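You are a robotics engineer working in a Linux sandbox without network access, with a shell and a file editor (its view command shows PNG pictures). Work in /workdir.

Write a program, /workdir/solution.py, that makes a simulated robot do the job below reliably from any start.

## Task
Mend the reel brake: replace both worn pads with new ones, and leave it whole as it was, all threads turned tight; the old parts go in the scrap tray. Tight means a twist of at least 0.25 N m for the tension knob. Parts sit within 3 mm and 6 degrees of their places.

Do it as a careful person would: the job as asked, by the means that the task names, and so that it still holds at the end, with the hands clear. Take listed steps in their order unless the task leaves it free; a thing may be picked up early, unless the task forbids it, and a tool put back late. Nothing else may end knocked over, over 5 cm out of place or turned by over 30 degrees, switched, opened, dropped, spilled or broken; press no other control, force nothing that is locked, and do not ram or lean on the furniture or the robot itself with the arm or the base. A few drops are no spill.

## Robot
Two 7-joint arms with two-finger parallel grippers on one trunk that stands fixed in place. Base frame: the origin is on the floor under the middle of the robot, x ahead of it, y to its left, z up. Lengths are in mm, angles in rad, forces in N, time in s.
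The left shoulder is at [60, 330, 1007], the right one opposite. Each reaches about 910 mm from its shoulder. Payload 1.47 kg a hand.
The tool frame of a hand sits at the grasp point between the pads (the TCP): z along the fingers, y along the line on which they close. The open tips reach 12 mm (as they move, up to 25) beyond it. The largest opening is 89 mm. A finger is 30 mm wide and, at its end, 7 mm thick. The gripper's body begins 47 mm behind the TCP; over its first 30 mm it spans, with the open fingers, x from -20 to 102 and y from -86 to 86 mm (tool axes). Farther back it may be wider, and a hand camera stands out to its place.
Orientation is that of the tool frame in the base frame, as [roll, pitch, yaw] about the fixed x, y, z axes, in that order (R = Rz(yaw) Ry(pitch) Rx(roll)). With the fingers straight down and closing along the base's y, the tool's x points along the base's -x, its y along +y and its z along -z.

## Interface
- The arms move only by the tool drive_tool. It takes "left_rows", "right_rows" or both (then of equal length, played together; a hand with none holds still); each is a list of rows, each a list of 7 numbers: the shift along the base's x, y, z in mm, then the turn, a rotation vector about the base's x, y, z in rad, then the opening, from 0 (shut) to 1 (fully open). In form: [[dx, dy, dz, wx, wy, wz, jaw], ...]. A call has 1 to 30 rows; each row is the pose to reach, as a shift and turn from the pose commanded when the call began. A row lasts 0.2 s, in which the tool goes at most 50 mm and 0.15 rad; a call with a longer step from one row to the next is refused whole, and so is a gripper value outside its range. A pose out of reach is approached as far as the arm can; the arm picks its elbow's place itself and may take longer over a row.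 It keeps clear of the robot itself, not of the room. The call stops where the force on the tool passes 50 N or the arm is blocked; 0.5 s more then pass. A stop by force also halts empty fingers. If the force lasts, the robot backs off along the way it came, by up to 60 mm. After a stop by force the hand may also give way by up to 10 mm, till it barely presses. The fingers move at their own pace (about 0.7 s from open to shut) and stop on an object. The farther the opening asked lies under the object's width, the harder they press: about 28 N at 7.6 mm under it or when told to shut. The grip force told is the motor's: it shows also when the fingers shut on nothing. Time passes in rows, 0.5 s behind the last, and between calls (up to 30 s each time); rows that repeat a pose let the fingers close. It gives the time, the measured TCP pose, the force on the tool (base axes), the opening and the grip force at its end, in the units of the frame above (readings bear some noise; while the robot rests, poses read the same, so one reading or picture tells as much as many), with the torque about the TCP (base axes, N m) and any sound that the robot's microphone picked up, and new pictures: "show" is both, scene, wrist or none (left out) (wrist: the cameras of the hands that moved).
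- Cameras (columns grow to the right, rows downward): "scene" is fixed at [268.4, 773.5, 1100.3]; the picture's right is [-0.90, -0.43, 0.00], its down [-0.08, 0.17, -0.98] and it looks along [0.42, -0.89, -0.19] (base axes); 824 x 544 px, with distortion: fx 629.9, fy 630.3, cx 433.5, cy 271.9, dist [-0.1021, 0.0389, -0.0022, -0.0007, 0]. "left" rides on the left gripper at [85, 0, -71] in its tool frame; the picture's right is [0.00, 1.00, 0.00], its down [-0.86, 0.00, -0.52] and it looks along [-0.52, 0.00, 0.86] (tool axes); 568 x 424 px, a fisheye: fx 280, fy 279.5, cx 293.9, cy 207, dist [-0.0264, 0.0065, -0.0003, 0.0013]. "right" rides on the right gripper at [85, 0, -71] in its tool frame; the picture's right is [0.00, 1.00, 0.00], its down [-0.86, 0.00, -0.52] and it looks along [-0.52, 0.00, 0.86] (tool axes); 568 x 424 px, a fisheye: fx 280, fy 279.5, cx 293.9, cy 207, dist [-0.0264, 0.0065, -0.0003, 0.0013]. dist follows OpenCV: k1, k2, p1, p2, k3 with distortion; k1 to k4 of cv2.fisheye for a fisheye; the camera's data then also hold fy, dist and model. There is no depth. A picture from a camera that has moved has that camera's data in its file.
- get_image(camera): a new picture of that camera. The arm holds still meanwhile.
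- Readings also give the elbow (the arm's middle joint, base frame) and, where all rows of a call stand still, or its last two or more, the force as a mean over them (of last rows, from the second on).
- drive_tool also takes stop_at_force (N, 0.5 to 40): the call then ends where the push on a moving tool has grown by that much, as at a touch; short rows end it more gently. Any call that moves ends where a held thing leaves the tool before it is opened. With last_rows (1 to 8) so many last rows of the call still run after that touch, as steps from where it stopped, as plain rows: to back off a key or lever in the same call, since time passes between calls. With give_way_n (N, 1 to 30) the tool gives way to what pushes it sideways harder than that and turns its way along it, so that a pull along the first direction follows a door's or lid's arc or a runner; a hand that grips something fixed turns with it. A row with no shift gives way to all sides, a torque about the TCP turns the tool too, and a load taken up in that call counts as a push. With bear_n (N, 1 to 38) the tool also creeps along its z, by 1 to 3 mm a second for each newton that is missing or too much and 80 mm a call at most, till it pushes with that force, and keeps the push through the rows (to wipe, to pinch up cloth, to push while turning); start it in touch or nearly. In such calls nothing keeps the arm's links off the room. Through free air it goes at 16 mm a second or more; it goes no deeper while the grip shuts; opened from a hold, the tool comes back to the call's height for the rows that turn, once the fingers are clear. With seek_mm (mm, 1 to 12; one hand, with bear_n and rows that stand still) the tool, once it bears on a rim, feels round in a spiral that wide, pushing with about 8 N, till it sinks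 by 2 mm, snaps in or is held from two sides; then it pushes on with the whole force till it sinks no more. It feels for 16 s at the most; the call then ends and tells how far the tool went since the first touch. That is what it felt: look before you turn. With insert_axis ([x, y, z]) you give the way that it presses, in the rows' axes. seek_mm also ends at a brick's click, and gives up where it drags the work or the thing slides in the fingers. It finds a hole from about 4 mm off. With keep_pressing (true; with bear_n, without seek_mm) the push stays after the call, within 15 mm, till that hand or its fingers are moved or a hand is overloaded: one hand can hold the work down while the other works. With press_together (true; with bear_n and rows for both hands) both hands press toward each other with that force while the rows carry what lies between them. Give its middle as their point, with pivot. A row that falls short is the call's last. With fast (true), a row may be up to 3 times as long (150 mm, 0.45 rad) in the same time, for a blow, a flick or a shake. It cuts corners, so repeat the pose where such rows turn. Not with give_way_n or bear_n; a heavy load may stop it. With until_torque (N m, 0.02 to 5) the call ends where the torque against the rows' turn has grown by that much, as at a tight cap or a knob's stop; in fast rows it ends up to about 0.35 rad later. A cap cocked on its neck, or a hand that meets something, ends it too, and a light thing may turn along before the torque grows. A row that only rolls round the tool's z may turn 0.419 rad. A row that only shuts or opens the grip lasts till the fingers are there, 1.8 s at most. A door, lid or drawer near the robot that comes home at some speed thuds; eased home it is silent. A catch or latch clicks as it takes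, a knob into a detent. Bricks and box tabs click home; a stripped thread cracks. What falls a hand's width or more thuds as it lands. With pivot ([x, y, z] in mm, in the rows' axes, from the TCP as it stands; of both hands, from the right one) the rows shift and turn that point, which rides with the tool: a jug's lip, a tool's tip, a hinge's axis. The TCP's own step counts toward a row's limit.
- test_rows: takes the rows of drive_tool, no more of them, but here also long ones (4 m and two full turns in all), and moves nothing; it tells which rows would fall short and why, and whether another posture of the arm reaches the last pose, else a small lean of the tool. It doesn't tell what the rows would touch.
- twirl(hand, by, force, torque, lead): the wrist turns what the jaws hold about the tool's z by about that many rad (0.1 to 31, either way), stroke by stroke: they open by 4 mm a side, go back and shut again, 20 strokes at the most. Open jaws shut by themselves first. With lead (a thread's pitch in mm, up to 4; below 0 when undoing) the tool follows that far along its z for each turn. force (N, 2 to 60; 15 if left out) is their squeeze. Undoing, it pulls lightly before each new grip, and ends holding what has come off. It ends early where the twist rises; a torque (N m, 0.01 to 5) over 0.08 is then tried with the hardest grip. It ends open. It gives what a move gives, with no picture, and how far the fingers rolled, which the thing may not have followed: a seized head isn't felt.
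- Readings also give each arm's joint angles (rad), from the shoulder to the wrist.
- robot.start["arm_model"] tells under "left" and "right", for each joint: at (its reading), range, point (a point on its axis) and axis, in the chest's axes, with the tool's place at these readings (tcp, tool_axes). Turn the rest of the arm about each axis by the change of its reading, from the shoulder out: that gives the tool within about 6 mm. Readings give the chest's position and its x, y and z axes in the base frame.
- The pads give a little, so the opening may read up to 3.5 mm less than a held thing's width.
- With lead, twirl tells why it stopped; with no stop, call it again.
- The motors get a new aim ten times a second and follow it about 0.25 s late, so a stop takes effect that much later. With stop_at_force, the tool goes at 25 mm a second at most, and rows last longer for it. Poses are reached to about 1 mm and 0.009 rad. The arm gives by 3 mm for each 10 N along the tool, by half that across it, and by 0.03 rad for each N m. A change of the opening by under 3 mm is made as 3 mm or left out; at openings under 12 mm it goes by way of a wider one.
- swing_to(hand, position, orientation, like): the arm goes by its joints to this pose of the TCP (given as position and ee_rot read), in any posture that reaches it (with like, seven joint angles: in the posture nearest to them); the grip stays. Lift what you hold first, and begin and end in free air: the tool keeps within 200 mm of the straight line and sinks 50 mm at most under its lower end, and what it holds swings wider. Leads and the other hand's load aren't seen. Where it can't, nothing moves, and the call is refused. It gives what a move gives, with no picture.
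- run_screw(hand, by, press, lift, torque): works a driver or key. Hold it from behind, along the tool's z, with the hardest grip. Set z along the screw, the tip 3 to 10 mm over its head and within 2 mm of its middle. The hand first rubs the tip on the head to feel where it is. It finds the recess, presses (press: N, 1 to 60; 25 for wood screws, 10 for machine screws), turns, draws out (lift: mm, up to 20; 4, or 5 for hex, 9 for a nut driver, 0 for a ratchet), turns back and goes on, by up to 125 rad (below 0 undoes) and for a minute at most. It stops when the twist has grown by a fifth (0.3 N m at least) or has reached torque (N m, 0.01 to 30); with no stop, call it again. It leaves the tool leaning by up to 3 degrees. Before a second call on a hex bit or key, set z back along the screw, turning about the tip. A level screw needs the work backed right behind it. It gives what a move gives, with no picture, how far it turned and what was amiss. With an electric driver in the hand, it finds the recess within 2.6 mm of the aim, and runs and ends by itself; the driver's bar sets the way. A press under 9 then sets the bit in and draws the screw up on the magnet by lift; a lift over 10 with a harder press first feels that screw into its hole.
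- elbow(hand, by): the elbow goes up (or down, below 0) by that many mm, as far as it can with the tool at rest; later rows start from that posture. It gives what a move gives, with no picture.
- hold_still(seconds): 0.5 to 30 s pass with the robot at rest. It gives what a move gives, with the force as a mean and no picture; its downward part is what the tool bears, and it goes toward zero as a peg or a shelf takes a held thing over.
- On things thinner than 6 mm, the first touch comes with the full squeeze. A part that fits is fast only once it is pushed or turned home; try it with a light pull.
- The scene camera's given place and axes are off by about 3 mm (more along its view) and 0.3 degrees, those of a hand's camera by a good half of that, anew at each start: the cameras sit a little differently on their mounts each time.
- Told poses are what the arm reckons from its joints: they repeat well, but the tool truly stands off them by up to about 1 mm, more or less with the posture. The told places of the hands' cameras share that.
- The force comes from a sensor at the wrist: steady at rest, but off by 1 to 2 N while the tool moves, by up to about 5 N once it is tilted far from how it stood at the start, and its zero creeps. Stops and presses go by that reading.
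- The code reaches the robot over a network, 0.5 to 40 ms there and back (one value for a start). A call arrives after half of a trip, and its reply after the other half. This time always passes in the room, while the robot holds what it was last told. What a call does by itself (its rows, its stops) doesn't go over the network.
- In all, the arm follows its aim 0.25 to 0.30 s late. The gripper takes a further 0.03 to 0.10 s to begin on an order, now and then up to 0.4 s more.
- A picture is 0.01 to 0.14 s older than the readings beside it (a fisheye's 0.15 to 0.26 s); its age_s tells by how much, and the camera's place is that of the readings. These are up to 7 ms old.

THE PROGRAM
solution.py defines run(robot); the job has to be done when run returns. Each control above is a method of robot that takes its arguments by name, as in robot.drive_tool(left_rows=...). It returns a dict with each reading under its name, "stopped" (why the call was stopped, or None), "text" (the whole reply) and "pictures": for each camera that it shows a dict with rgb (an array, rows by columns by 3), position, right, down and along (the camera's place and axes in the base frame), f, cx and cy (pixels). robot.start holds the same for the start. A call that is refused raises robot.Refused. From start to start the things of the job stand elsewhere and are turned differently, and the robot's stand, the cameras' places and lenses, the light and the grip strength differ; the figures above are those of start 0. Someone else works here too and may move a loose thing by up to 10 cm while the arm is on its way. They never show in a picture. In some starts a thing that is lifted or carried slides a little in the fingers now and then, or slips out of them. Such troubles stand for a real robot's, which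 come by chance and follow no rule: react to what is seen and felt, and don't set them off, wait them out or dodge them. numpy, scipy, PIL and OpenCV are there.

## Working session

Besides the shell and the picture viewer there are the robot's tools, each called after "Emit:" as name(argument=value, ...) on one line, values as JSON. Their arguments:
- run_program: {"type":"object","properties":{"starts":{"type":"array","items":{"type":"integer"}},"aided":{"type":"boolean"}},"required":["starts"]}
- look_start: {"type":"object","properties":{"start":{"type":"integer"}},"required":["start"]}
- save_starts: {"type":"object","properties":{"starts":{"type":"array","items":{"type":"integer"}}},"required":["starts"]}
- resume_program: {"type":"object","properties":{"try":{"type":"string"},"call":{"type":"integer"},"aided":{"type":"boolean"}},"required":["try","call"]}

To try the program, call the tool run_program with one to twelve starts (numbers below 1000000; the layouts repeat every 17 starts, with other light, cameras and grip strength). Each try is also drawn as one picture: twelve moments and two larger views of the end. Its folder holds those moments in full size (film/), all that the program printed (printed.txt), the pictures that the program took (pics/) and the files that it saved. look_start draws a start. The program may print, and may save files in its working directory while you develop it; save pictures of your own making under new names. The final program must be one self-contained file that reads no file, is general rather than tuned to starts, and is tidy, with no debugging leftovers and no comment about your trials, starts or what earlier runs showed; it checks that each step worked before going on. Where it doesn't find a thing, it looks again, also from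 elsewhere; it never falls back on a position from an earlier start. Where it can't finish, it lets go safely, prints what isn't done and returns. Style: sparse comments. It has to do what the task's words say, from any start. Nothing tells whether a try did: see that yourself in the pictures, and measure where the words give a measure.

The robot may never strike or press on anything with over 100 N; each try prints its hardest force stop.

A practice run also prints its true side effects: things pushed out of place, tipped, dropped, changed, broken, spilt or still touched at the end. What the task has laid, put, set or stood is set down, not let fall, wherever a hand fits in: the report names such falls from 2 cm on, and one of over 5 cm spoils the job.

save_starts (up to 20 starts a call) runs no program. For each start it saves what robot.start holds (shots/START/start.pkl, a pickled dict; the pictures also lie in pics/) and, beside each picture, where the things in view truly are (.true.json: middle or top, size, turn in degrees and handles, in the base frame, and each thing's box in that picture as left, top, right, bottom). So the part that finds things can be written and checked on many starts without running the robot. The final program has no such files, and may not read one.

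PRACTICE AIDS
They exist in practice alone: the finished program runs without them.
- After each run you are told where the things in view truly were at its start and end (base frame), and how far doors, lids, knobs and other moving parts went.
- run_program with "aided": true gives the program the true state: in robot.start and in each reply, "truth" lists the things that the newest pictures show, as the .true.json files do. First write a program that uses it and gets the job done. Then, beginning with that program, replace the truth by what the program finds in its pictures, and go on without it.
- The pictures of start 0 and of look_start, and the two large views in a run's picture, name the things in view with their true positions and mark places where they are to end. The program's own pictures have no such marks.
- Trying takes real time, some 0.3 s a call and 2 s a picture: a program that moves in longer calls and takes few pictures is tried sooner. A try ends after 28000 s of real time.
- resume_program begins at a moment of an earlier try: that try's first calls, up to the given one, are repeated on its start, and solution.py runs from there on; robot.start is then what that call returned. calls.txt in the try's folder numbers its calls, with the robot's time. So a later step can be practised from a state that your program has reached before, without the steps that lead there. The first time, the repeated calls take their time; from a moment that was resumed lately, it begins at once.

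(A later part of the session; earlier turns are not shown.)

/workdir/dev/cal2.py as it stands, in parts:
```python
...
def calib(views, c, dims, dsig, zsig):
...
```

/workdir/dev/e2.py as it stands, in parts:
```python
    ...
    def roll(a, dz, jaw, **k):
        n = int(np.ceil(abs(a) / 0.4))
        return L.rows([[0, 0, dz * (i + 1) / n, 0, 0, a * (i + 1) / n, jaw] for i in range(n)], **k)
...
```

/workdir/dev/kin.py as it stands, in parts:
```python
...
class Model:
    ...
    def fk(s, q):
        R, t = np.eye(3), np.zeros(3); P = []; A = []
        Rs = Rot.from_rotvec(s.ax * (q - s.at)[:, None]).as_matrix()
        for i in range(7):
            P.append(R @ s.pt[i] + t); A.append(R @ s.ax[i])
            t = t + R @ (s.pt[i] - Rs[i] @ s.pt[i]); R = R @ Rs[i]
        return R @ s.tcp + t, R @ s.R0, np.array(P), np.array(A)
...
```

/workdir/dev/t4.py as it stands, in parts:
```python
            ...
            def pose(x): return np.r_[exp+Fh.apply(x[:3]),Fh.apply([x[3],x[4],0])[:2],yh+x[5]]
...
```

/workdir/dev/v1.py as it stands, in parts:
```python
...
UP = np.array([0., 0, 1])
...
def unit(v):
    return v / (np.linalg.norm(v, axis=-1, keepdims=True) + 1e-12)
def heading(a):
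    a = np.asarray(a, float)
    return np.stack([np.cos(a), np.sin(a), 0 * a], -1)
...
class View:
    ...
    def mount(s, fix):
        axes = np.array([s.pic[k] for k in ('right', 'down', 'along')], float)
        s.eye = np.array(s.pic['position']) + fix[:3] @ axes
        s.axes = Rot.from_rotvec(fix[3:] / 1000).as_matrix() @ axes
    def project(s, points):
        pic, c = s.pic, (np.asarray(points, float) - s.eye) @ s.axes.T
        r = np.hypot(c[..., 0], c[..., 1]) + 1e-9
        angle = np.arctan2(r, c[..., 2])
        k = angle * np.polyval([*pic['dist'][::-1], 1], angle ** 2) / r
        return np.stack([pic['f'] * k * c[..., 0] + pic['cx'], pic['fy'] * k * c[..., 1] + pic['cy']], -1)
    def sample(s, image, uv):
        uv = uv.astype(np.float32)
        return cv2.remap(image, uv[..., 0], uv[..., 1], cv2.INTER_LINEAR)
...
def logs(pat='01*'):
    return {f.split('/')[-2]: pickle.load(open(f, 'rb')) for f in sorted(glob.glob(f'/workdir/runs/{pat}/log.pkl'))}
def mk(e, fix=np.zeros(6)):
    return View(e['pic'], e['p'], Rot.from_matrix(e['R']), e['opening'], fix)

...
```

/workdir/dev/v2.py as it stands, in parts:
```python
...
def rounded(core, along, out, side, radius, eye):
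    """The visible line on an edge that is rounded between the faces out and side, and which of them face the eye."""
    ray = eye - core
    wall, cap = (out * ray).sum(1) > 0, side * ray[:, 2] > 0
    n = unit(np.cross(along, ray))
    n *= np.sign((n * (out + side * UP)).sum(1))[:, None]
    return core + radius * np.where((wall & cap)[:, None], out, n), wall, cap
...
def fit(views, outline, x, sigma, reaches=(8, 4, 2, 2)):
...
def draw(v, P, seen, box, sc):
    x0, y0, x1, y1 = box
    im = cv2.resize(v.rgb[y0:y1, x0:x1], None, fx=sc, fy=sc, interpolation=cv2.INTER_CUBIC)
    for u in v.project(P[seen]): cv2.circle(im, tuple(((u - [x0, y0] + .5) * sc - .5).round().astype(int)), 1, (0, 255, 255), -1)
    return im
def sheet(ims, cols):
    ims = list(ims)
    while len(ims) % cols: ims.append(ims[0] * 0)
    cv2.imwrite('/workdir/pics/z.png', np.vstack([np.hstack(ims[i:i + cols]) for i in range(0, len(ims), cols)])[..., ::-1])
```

View /workdir/pics/z.png

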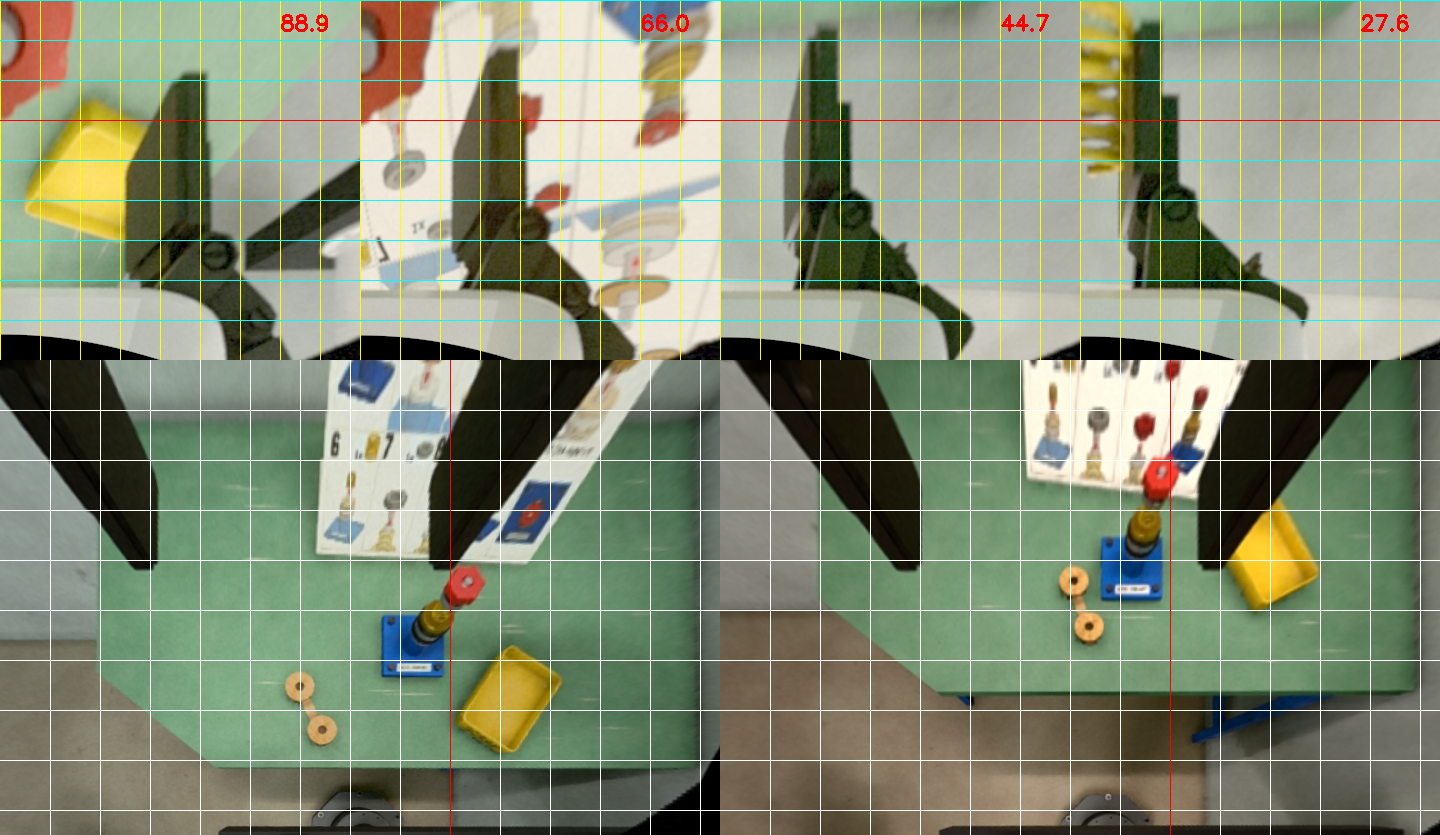

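```bash
cd /workdir && cat > dev/t6.py <<'E'
import sys; sys.path.insert(0,'/workdir/dev')
from v2 import *
import cal2
def knob(d, pose, eye):
    R0,lc,lr,bev,hole,low,hz=d
    turn = Rot.from_rotvec(UP * pose[3]); e = turn.inv().apply(eye - pose[:3])
    a = np.arange(72) * np.pi / 36
    dd = (a + np.pi / 6) % (np.pi / 3) - np.pi / 6
    r = np.maximum(R0, lc * np.cos(dd) + np.sqrt(np.maximum(lr**2 - (lc * np.sin(dd)) ** 2, 0)))
    rim = (r - bev)[:, None] * heading(a); along = unit(np.roll(rim, -1, 0) - np.roll(rim, 1, 0))
    P,T,S=[],[],[]
    for z,side in ((11,1),(low,-1)):
        p,wall,cap=rounded(rim+UP*(z-side*bev),along,np.cross(along,UP),side,bev,e)
        P.append(p);T.append(along);S.append(wall^cap)
    P.append(hole*heading(a[::3])+UP*hz);T.append(heading(a[::3]+np.pi/2));S.append(np.ones(24,bool))
    return turn.apply(np.concatenate(P))+pose[:3],turn.apply(np.concatenate(T)),np.concatenate(S)
D=[];ims=[]
for name, L in logs().items():
    c = np.array([t for e in L[:4] for t in e['truth'] if t['name'] == 'tension knob'][0]['centre'][:2])
    for side in ('left','right'):
        views = [mk(e) for e in L if e['side'] == side and e['tag'] in ('calib', 'over knob')]
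        if len(views)<6: continue
        x, m, n = cal2.calib(views, c + [1, -1], np.array([59.65,2.3,4.85,157.6,11.9]), [.1,.1,.1,.2,.1], .2)
        for v in views: v.mount(x[:6])
        x0=np.r_[22,21,4,1.5,8,-3,11,x[6:8],-np.pi/2,np.zeros(18)]
        f=lambda y,i:knob(y[:7],np.r_[np.r_[y[7:9],886]+y[10+3*i:13+3*i],y[9]],views[i].eye)
        y,q=fit(views,f,x0,np.r_[1,1,1,1,1,2,1,1,1,.05,np.full(18,.3)],(4,3,2,2,2))
        print(name,side,y[:7],y[7:9]-x[6:8],(y[9]*57.3+90).round(1),round(q,2)); D.append(y[:7])
        if name in('011_start0','011_start8'):
            for i in (1,3,4,5):
                v=views[i]; u=v.project(np.r_[c,890]).astype(int); ims.append(draw(v,*f(y,i)[::2],(u[0]-66,u[1]-66,u[0]+66,u[1]+66),3))
print(np.mean(D,0)); sheet(ims,4)
E
python3 dev/t6.py
```

```text
010_start5 left [21.83 20.81  4.19  4.12  8.07 -4.2  10.38] [0.11 0.23] -0.2 0.81
011_start0 left [21.93 20.92  4.16  3.62  8.1  -3.92 10.55] [ 0.49 -0.03] 0.3 0.8
011_start10 left [21.93 20.78  4.24  4.03  7.98 -4.33 10.39] [-0.18  0.11] 0.1 0.8
011_start13 right [21.9  20.98  4.12  3.66  7.96 -3.51 10.66] [-0.09 -0.54] -0.4 0.78
011_start2 left [21.89 20.77  4.23  3.89  8.11 -3.95 10.6 ] [0.01 0.15] -0.1 0.83
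011_start4 left [21.97 20.73  4.29  4.    8.08 -4.17 10.42] [-0.01  0.17] 0.1 0.79
011_start8 left [21.7  20.72  4.31  2.09  8.05 -2.57 11.17] [ 0.64 -0.01] 0.1 0.81
[21.88 20.82  4.22  3.63  8.05 -3.81 10.6 ]
```

View /workdir/pics/z.png

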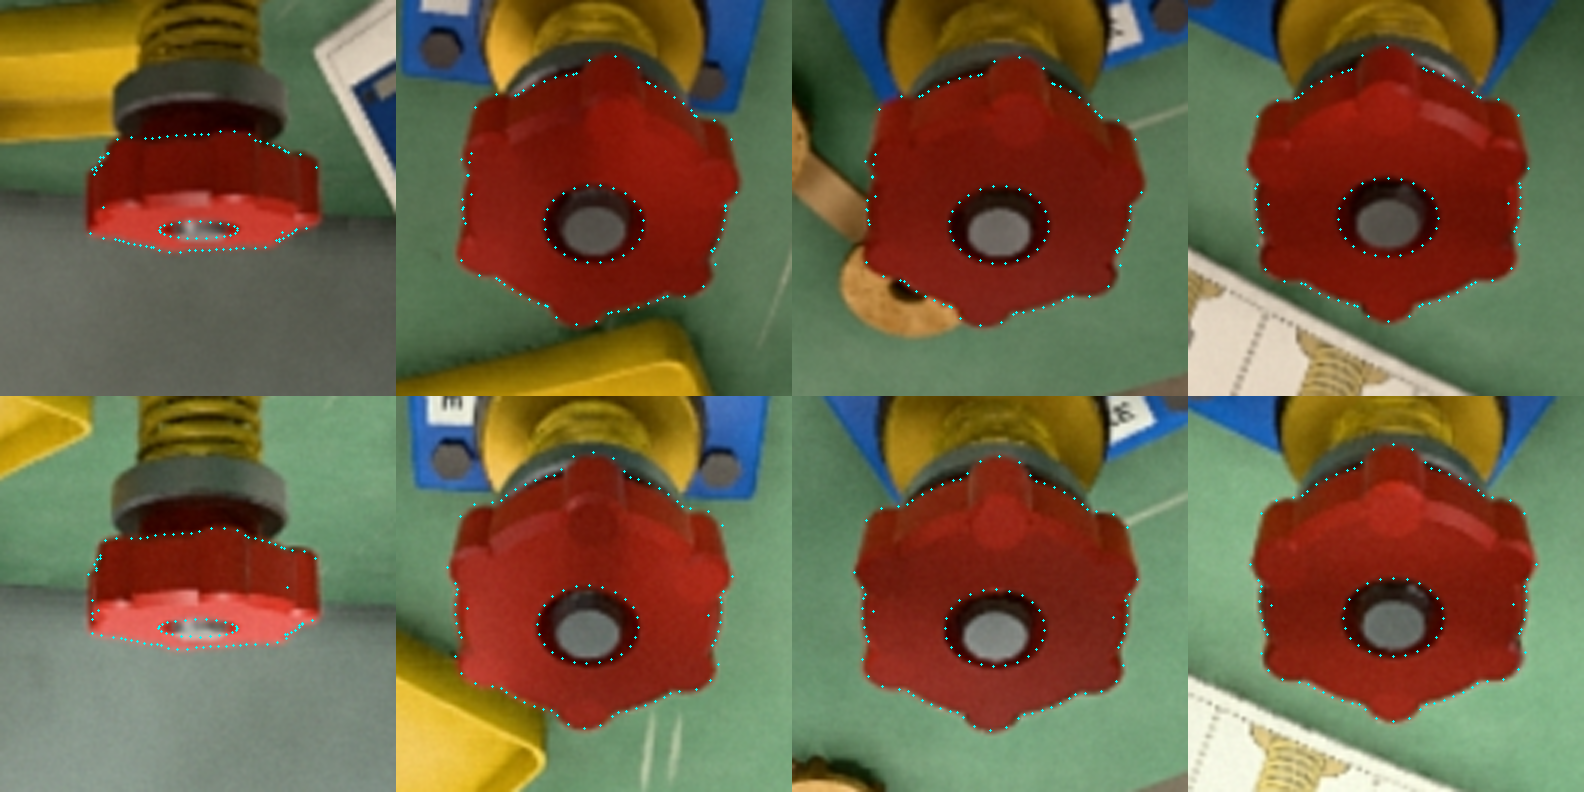

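```bash
cd /workdir && grep -hE '^(screwed|more)' runs/011_start13/printed.txt runs/011_start2/printed.txt | cut -c1-125 | sed -n '1,3p;8,13p;21,26p'; cat > dev/t7.py <<'E'
import sys; sys.path.insert(0,'/workdir/dev')
from v2 import *
import kin
st=pickle.load(open('/workdir/shots/5/start.pkl','rb')); M=kin.Model(st,'right')
t,R,P,A=M.fk(M.at); print('joint points in tool frame'); print((P-t)@R); print(A@R); print(M.lo,M.hi)
X,Y=np.meshgrid(np.arange(1100,-400,-3.),np.arange(300,-1000,-3.),indexing='ij')
row=[]
for nm in ('011_start13','011_start8','011_start0'):
    e=logs(nm)[nm][2]; v=mk(e)
    im=v.sample(v.rgb,v.project(np.dstack([X,Y,X*0])))
    for x in range(-300,1100,100): cv2.line(im,(0,(1100-x)//3),(775,(1100-x)//3),(255,255,255) if x else (255,0,0),1)
    for y in range(-900,300,100): cv2.line(im,((300-y)//3,0),((300-y)//3,500),(255,255,255) if y%500 else (255,0,0),1)
    row.append(im)
sheet(row,3)
E
python3 dev/t7.py
```

```text
screwed                r t 427.1 p [679.9 -19.5 909.7] e [-0.1  0.5  0. ] f [0.4 1.9 3.5] m [-0.23  0.22  0.06] o 44.0 q [ 0.
screwed                r t 437.2 p [680.2 -19.3 909. ] e [0.2 0.7 0. ] f [-0.4  1.3  5.1] m [-0.2   0.2   0.06] o 44.0 q [ 0.
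screwed                r t 447.2 p [680.  -19.7 908.8] e [0.  0.3 0. ] f [-0.3  0.9  5.3] m [-0.11  0.13  0.05] o 44.4 q [ 0.
screwed                r t 496.9 p [680.2 -19.4 904. ] e [0.2 0.6 0. ] f [4.4 4.6 3.3] m [-0.29  0.19  0.05] o 44.4 q [ 0.56 
screwed                r t 507.3 p [680.2 -19.9 902.8] e [0. 0. 0.] f [-1.8  2.1  2. ] m [-0.4   0.35  0.15] o 44.4 q [ 0.56 
more                   r t 508.0 p [680.2 -19.9 902.8] e [0. 0. 0.] f [-1.9  1.2  1.9] m [-0.32  0.28  0.57] o 44.4 q [ 0.56 
more                   r t 508.8 p [680.2 -20.  902.7] e [ 0.  -0.1 -0.1] f [-0.7  0.7 -0.7] m [ 0.1  -0.58  0.33] o 44.4 q [
more                   r t 509.5 p [680.2 -20.  902.7] e [ 0.  -0.1 -0.1] f [ 3.   1.7 -0.6] m [0.14 0.27 0.49] o 44.4 q [ 0.
more                   r t 510.2 p [680.2 -19.9 902.6] e [ 0.   0.  -0.2] f [-2.   0.   2.2] m [-0.2   0.14  0.67] o 44.4 q [
screwed                l t 487.0 p [580.2  29.5 902.7] e [ 0.2 -0.5  0. ] f [-1.4  0.5  2.8] m [0.01 0.07 0.05] o 44.5 q [ 0.
screwed                l t 496.9 p [579.9  29.6 901.7] e [0. 0. 0.] f [ 0.7 -1.2  0.2] m [ 0.69  0.33 -0.08] o 44.5 q [ 0.04 
more                   l t 497.7 p [579.9  29.6 901.5] e [ 0.   0.  -0.2] f [-2.   2.3  0.8] m [-0.48 -0.16  0.27] o 44.5 q [
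more                   l t 498.5 p [579.9  29.6 901.4] e [ 0.   0.  -0.3] f [ 0.6 -1.9 -0.3] m [0.26 0.   0.53] o 43.9 q [ 0.
more                   l t 499.2 p [579.9  29.6 901.3] e [ 0.   0.  -0.4] f [ 0.1 -1.1 -0.1] m [-0.37 -0.18  0.46] o 43.9 q [
more                   l t 499.9 p [579.9  29.6 901.3] e [ 0.   0.  -0.4] f [-1.8  0.1  1.3] m [0.35 0.04 0.69] o 44.5 q [ 0.
joint points in tool frame
[[ 308.57 -198.28  146.78]
 [ 308.57 -198.28  146.78]
 [ 370.85 -275.51 -128.87]
 [ 330.86 -246.23 -146.15]
 [  60.23  -46.3  -246.78]
 [  60.23  -46.3  -246.78]
 [  -0.01    0.07 -149.8 ]]
[[ 0.   -0.   -1.  ]
 [ 0.78  0.63  0.  ]
 [ 0.21 -0.26 -0.94]
 [ 0.61  0.79 -0.08]
 [-0.79  0.61 -0.07]
 [ 0.61  0.79 -0.  ]
 [ 0.    0.    1.  ]]
[-3.05 -2.02 -3.05 -0.05 -3.05 -1.66 -3.05] [3.05 2.06 3.05 3.16 3.05 3.11 3.05]
```

View /workdir/pics/z.png

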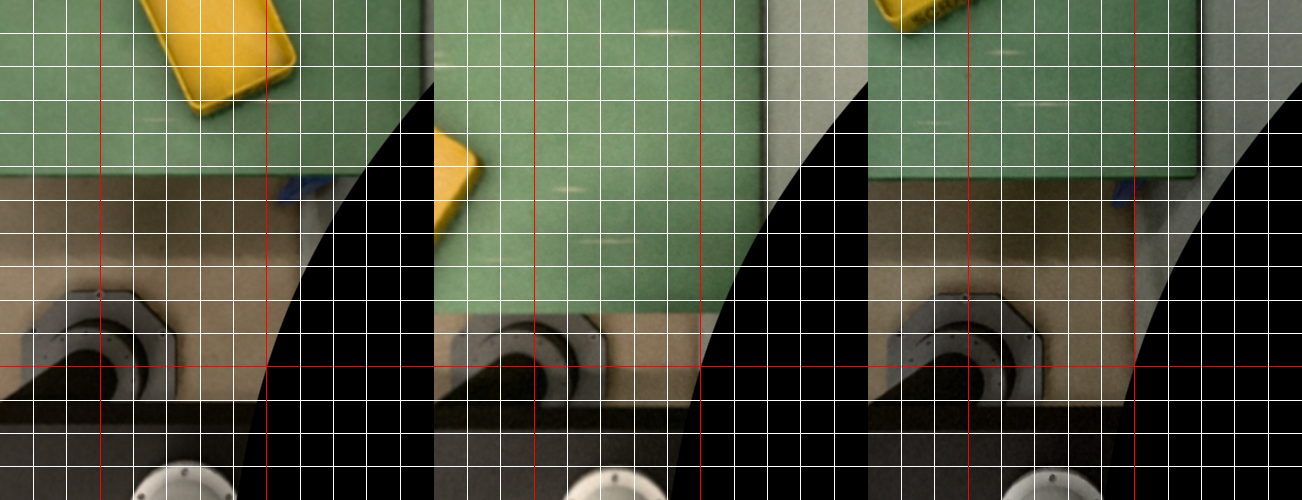

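```bash
cd /workdir; ls; ls dev; cat dev/aid1.py
```

```text
dev
pics
runs
shots
solution.py
start0
aid1.py
base.py
cal1.py
cal2.py
col.py
crop.py
e1.py
e2.py
e3.py
e4.py
e5.py
kin.py
lm.py
mont.py
t1.py
t2.py
t3.py
t4.py
t5.py
t6.py
t7.py
v0.py
v1.py
v2.py
import numpy as np, cv2, pickle, json, time
from scipy.spatial.transform import Rotation as Rot
np.set_printoptions(precision=2, suppress=True, linewidth=170)
TILT = 0.63
LOG = []

def tool_rot(yaw, tilt):
    return Rot.from_euler('ZY', [yaw, -tilt]) * Rot.from_matrix(np.diag([-1., 1, -1]))

def tip(opening):
    return np.sqrt(54.7 ** 2 - (opening / 2 - 9.4) ** 2) - 30

def tcp_for(xy, corner_z, width, yaw, tilt, ahead=2.0):
    t = tip(width)
    if tilt == 0:
        return np.array([xy[0], xy[1], corner_z + t])
    fwd = np.array([np.cos(yaw), np.sin(yaw)])
    off = t * np.sin(tilt) - 15 * np.cos(tilt) + ahead
    return np.array([*(np.array(xy[:2]) - off * fwd), corner_z + t * np.cos(tilt) + 15 * np.sin(tilt) + 0.4])

class Arm:
    def __init__(s, robot, side):
        s.robot, s.side, s.jaw = robot, side, 1.0
        s.sign = 1 if side == 'left' else -1
        s.shoulder = np.array([60., 330 * s.sign])
        s.read(robot.start)
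        s.cp, s.cR, s.yaw, s.tilt = s.p.copy(), s.R, -2 * np.pi * s.sign, 0.0
    def read(s, r):
        s.r = r
        s.p = np.array(r[s.side + '_position'], float)
        s.R = Rot.from_euler('xyz', r[s.side + '_ee_rot'])
        s.f = np.array(r[s.side + '_force'], float)
        s.m = np.array(r[s.side + '_moment'], float)
        s.q = np.array(r[s.side + '_joint angles'], float)
        s.opening = r[s.side + '_opening']
        return r
    def az(s, p):
        return np.arctan2(p[1] - s.shoulder[1], p[0] - s.shoulder[0])
    def outer(s, p, deg=50):
        return s.az(p) - s.sign * np.radians(deg)
    def play(s, poses, **k):
        rows = []
        for p, yaw, tilt in poses:
            if tilt == 0 and s.tilt == 0 and abs(yaw - s.yaw) > 2.5:
                w = np.array([0, 0, yaw - s.yaw])
            else:
                w = (tool_rot(yaw, tilt) * s.cR.inv()).as_rotvec()
            rows.append([float(v) for v in (*(p - s.cp), *w, s.jaw)])
        r = s.read(s.robot.drive_tool(**{s.side + '_rows': rows}, **k))
        if r['stopped'] and 'as much as was asked' not in r['stopped']: print('!!! STOP', r['time'], r['stopped'])
        if 'heard' in r['text'] or 'sound' in r['text']: print('!!! SOUND', r['time'], [l for l in r['text'].split('\n') if 'heard' in l or 'sound' in l])
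        if r['stopped']:
            line = np.array([np.r_[s.cp, s.yaw, s.tilt]] + [np.r_[p, y, t] for p, y, t in poses])
            u = np.linspace(0, len(line) - 1, 40 * len(line))
            fine = np.array([np.interp(u, np.arange(len(line)), c) for c in line.T]).T
            ang = (Rot.from_euler('ZY', fine[:, 3:] * [1, -1]) * Rot.from_matrix(np.diag([-1., 1, -1])) * s.R.inv()).magnitude()
            b = fine[np.argmin(np.linalg.norm(fine[:, :3] - s.p, axis=1) ** 2 + (60 * ang) ** 2)]
            s.yaw, s.tilt = b[3:]
            s.cp, s.cR = (b[:3], tool_rot(*b[3:])) if "row's line" in r['stopped'] else (s.p.copy(), s.R)
        else:
            s.cp, s.yaw, s.tilt = poses[-1]
            s.cR = tool_rot(s.yaw, s.tilt)
        if 'bear_n' in k:
            s.cp = np.array([*s.cp[:2], s.p[2]])
        return r
    def go(s, p=None, yaw=None, tilt=None, jaw=None, step=45., turn=0.14, hold=0, **k):
        p = s.cp.copy() if p is None else np.array(p, float)
        yaw = s.yaw if yaw is None else yaw
        tilt = s.tilt if tilt is None else tilt
        if jaw is not None: s.jaw = min(1.0, jaw / 89)
        a, b = np.r_[s.cp, s.yaw, s.tilt], np.r_[p, yaw, tilt]
        n = int(max(1, np.ceil(np.linalg.norm(p - s.cp) / step), np.ceil(np.hypot(*(b - a)[3:]) / turn)))
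        pts = [a + (b - a) * (i + 1) / n for i in range(n)] + [b] * hold
        chunk = 30 if turn > 0.15 else 17 if abs(yaw - s.yaw) > 2.4 else 30
        for i in range(0, len(pts), chunk):
            r = s.play([(v[:3], v[3], v[4]) for v in pts[i:i + chunk]], **k)
            if r['stopped']: break
        return r
    def settle(s):
        e = s.p - s.cp
        if np.linalg.norm(e) > 0.9 or (s.R * s.cR.inv()).magnitude() > 0.012:
            print('   settle', e, (s.R * s.cR.inv()).as_rotvec() * 1000)
            goal = s.cp.copy(); s.cp, s.cR = s.p.copy(), s.R
            s.go(goal)
    def up(s, dz, **k):
        return s.go(s.cp + [0, 0, dz], **k)
    def say(s, tag=''):
        print('%-22s' % tag, s.side[0], 't', s.r['time'], 'p', s.p, 'e', s.p - s.cp, 'f', s.f, 'm', s.m, 'o', s.opening, 'q', s.q, (s.r['stopped'] or '')[:90])
    def look(s, tag):
        r = s.robot.get_image(camera=s.side)
        pic = r['pictures'][s.side]
        LOG.append(dict(tag=tag, side=s.side, pic=pic, truth=r.get('truth'), p=s.p, R=s.R.as_matrix(), opening=s.opening, t=s.r['time'], q=s.q))
        for t in r.get('truth', []):
            key = t['name']
            if 'centre' in t and key in ('pad rest', 'scrap tray'):
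                if key in SEEN and np.linalg.norm(np.array(t['centre']) - SEEN[key]) > 3: print('!!! MOVED', key, SEEN[key], t)
                SEEN[key] = np.array(t['centre'])
        return r.get('truth', [])
SEEN = {}

def near(things, name, p):
    c = [t for t in things if t['name'] == name]
    if not c: return None
    return min(c, key=lambda t: np.linalg.norm(np.array(t.get('centre', t.get('top')))[:len(p)] - p))

DIM = {'spring collar': (38, 9), 'coil spring': (28, 32), 'pressure plate': (50, 10), 'worn pad': (56, 6), 'brake pad': (56, 6), 'brake disc': (50, 14), 'tension knob': (44, 22)}
SEAT = {'spring collar': 866, 'coil spring': 834, 'pressure plate': 824, 'brake disc': 804}

def job(robot):
    L, R = Arm(robot, 'left'), Arm(robot, 'right')
    T0 = robot.start['truth']
    c = np.array(near(T0, 'tension knob', [600, 0])['centre'][:2])
    def home(a):
        a.go([*a.cp[:2], max(a.cp[2], 985)])
        p = np.array([c[0] - 110, c[1] + a.sign * 330, 1010])
        a.go(p, a.outer(p), TILT * 0.6)
    for a in (L, R):
        p = np.array([400, 300 * a.sign, 1100])
        a.go(yaw=a.outer(p, 60), turn=0.4); a.say('wound')
        a.go(p); a.say('survey'); a.look('survey')
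        home(a); a.say('home'); a.look('home')
    K = min((L, R), key=lambda a: np.linalg.norm(c - a.shoulder))
    for a in ([R, L] if K is L else [L, R]):
        for deg, back, z in ((25, 20, 960), (50, 60, 930), (75, 20, 960)):
            yaw = a.outer(c, deg)
            a.go([*(c - back * np.array([np.cos(yaw), np.sin(yaw)])), z], yaw, TILT, hold=1); a.say('calib'); a.look('calib')
        if a is not K: home(a)
    def held(a, name, tag):
        t = near(a.look(tag), name, a.p)
        print('   held', tag, name, None if t is None else (a.R.inv().apply(np.array(t['centre']) - a.p), t['centre'], t['tilt']), a.opening)
        return t
    def put(a, name, xy, corner, tilt, yaw):
        w = DIM[name][0]
        q = tcp_for(xy, corner, w, yaw, tilt)
        a.go([*q[:2], a.cp[2]], yaw, tilt)
        a.go(q + [0, 0, 60], hold=1); held(a, name, 'over spot')
        a.go(q + [0, 0, 12])
        a.go(q - [0, 0, 6], stop_at_force=3); a.say('put ' + name)
        a.go(jaw=w + 10)
        a.up(85, hold=1); t = near(a.look('after put'), name, xy); print('   lies', t and (t['centre'], t['tilt']), xy)
    # knob
    mid = K.outer(c, 180)
    flat = np.radians(30) + np.round((mid - np.radians(120) - np.radians(30)) / (np.pi / 3)) * np.pi / 3
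    K.go([*c, 935], K.outer(c, 60), 0, hold=1); K.say('over knob'); K.look('over knob')
    K.go(yaw=mid, turn=0.4, hold=1); K.look('over knob')
    K.go(yaw=flat, turn=0.4, jaw=66, hold=1); K.look('over knob'); K.settle()
    K.go([*c, 900], stop_at_force=8); K.say('at knob')
    S = 4 * np.pi / 3
    for i in range(14):
        K.go(jaw=0); K.say('grip')
        if i == 0:
            K.look('knob gripped')
            for j in range(3):
                K.go(yaw=K.yaw + 0.05); K.say('break')
        K.go(K.cp + [0, 0, 1.17], flat + S, turn=0.4); K.say('turned')
        if i >= 7:
            z, f = K.cp[2], K.f[2]
            K.up(7, stop_at_force=6); K.say('pull')
            if not K.r['stopped']: break
            K.go([*K.cp[:2], z])
        K.go(jaw=66)
        K.go(yaw=flat, turn=0.4)
    K.look('knob free')
    K.go([*c, 935], stop_at_force=8); held(K, 'tension knob', 'knob lifted')
    spots = {}
    base = np.array([c[0], max(c[1] + 330, 400)])
    spots['tension knob'] = np.array([c[0] - 170, c[1] + 20]) if K is R else base + [-170, -10]
    spots['spring collar'] = base + [120, 30]
    spots['coil spring'] = base + [45, -5]
    spots['pressure plate'] = base + [-20, 75]
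    spots['brake disc'] = base + [-110, 70]
    for k in ('spring collar', 'coil spring', 'pressure plate', 'brake disc'): spots[k][0] = spots[k][0] - 0.5 * (c[0] - 600)
    kyaw = K.outer(spots['tension knob'], 60)
    K.go(yaw=K.outer(c, 60), turn=0.4)
    put(K, 'tension knob', spots['tension knob'], 742, 0, kyaw)
    home(K)
    def take(a, name, bottom, corner):
        w = DIM[name][0]; yaw = a.outer(c)
        p = tcp_for(c, corner, w, yaw, TILT)
        a.go([*a.cp[:2], max(a.cp[2], 950)])
        a.go([*p[:2], 950], yaw, TILT, jaw=w + 18, hold=1); a.settle(); a.look('over stack')
        a.go(p + [0, 0, 12]); a.go(p, stop_at_force=8); a.say('at ' + name)
        a.go(jaw=0); a.say('grip'); held(a, name, 'gripped')
        a.up(906 - min(bottom, corner), stop_at_force=12); a.say('lifted'); held(a, name, 'lifted')
    for name, bottom, corner in (('spring collar', 866, 867), ('coil spring', 834, 836), ('pressure plate', 824, 825.5), ('worn pad', 818, 816), ('brake disc', 804, 805.5), ('worn pad', 798, 796)):
        if name == 'worn pad':
            home(L)
            take(R, name, bottom, corner)
            t = near(T0 + R.look('tray'), 'scrap tray', [0, 0]); tc = np.array(t.get('centre', t.get('top'))[:2])
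            ty = np.radians(t['yaw'] + 90)
            xy = tc + (30 if bottom > 800 else -30) * np.array([np.cos(ty), np.sin(ty)])
            put(R, name, xy, 745, 0.4, R.outer(xy))
            home(R)
        else:
            take(L, name, bottom, corner)
            put(L, name, spots[name], 740 + corner - bottom, TILT, L.outer(spots[name]))
    def fetch(a, name, xy, corner, tilt, yaw):
        w = DIM[name][0]
        a.go([*a.cp[:2], max(a.cp[2], 950)])
        for attempt in range(3):
            q = tcp_for(xy, corner, w, yaw, tilt)
            if attempt == 0: a.go([*q[:2], 950], yaw, tilt, jaw=w + 18)
            a.go(q + [0, 0, 85], hold=1); a.settle()
            t = near(a.look('before pick'), name, xy)
            if t is None:
                a.up(120); t = near(a.look('search'), name, xy)
            d = np.linalg.norm(t['centre'][:2] - xy); xy = np.array(t['centre'][:2])
            if d < 5: break
            print('!!! MOVED', name, d, t)
        if tilt == 0:
            want = np.radians(t['yaw']); yaw = want + np.round((yaw - want) / (np.pi / 3)) * np.pi / 3
        q = tcp_for(xy, corner, w, yaw, tilt)
        a.go(q + [0, 0, 12], yaw); a.go(q, stop_at_force=4); a.say('at ' + name)
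        held(a, name, 'around')
        a.go(jaw=0); a.say('grip'); held(a, name, 'gripped')
        a.up(60, hold=1); held(a, name, 'raised')
    def fit(a, name, seat, drop):
        w = DIM[name][0]; yaw = a.outer(c)
        p = tcp_for(c, 906 + max(drop, 0), w, yaw, TILT)
        a.go([*a.cp[:2], p[2]])
        a.go(p, yaw, TILT, hold=1); t = held(a, name, 'over spindle')
        for k in range(3):
            if t is None or a.opening < 10: raise RuntimeError('lost ' + name)
            if np.linalg.norm(t['centre'][:2] - c) > 0.5: a.go(a.cp + [*(c - t['centre'][:2]), 0])
            a.go([*a.cp[:2], tcp_for(c, seat + drop - 4, w, yaw, TILT)[2]], stop_at_force=5); a.say('seated ' + name); t = held(a, name, 'seated')
            if t is None or t['foot_top_z'][0] < seat + 4: break
            print('!!! CAUGHT'); a.up(3)
        a.go(jaw=w + 18)
        a.go([*a.cp[:2], 950], hold=1); t = near(a.look('after fit'), name, [*c, seat]); print('   sits', t and (t['centre'], t['tilt']))
    pads = sorted([np.array(t['centre'][:2]) for t in T0 if t['name'] == 'brake pad'], key=lambda p: p[0])
    for name, seat in (('brake pad', 798), ('brake disc', 804), ('brake pad', 818), ('pressure plate', 824), ('coil spring', 834), ('spring collar', 866)):
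        if name == 'brake pad':
            xy = pads.pop(0)
            fetch(L, name, xy, 750, TILT, L.outer(xy)); fit(L, name, seat, -2)
        else:
            fetch(L, name, spots[name], 741.5, TILT, L.outer(spots[name])); fit(L, name, seat, 1.5)
    if K is not L: home(L)
    fetch(K, 'tension knob', spots['tension knob'], 742, 0, kyaw)
    K.go([*K.cp[:2], 932])
    start = K.yaw + np.round((mid + np.radians(120) - K.yaw) / (np.pi / 3)) * np.pi / 3
    K.go([*c, 932]); K.go(yaw=start, turn=0.4, hold=1); K.settle(); held(K, 'tension knob', 'over spindle')
    K.go([*c, 903], stop_at_force=4); K.say('knob on'); held(K, 'tension knob', 'knob on')
    for i in range(14):
        K.go(yaw=start - S, turn=0.3, bear_n=4, until_torque=0.45); K.say('screwed')
        if K.r['stopped']: break
        z = K.p[2]
        K.go(jaw=66); K.go(yaw=start, turn=0.4); K.cp[2] = K.p[2]; K.go([*K.cp[:2], z]); K.go(jaw=0); K.say('grip')
    print(K.r['text'][-600:])
    held(K, 'tension knob', 'tight')
    for i in range(4):
        K.go(yaw=K.yaw - 0.02); K.say('more')
    K.go(jaw=66); K.up(30); home(K); K.look('end')

def run(robot):
    try:
        job(robot)
    except Exception as e:
        import traceback; print('!!! FAILED', traceback.format_exc()[-400:])
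        for c in ('left', 'right', 'scene'):
            print(robot.get_image(camera=c)['truth'])
    finally:
        pickle.dump(LOG, open('log.pkl', 'wb'))
```

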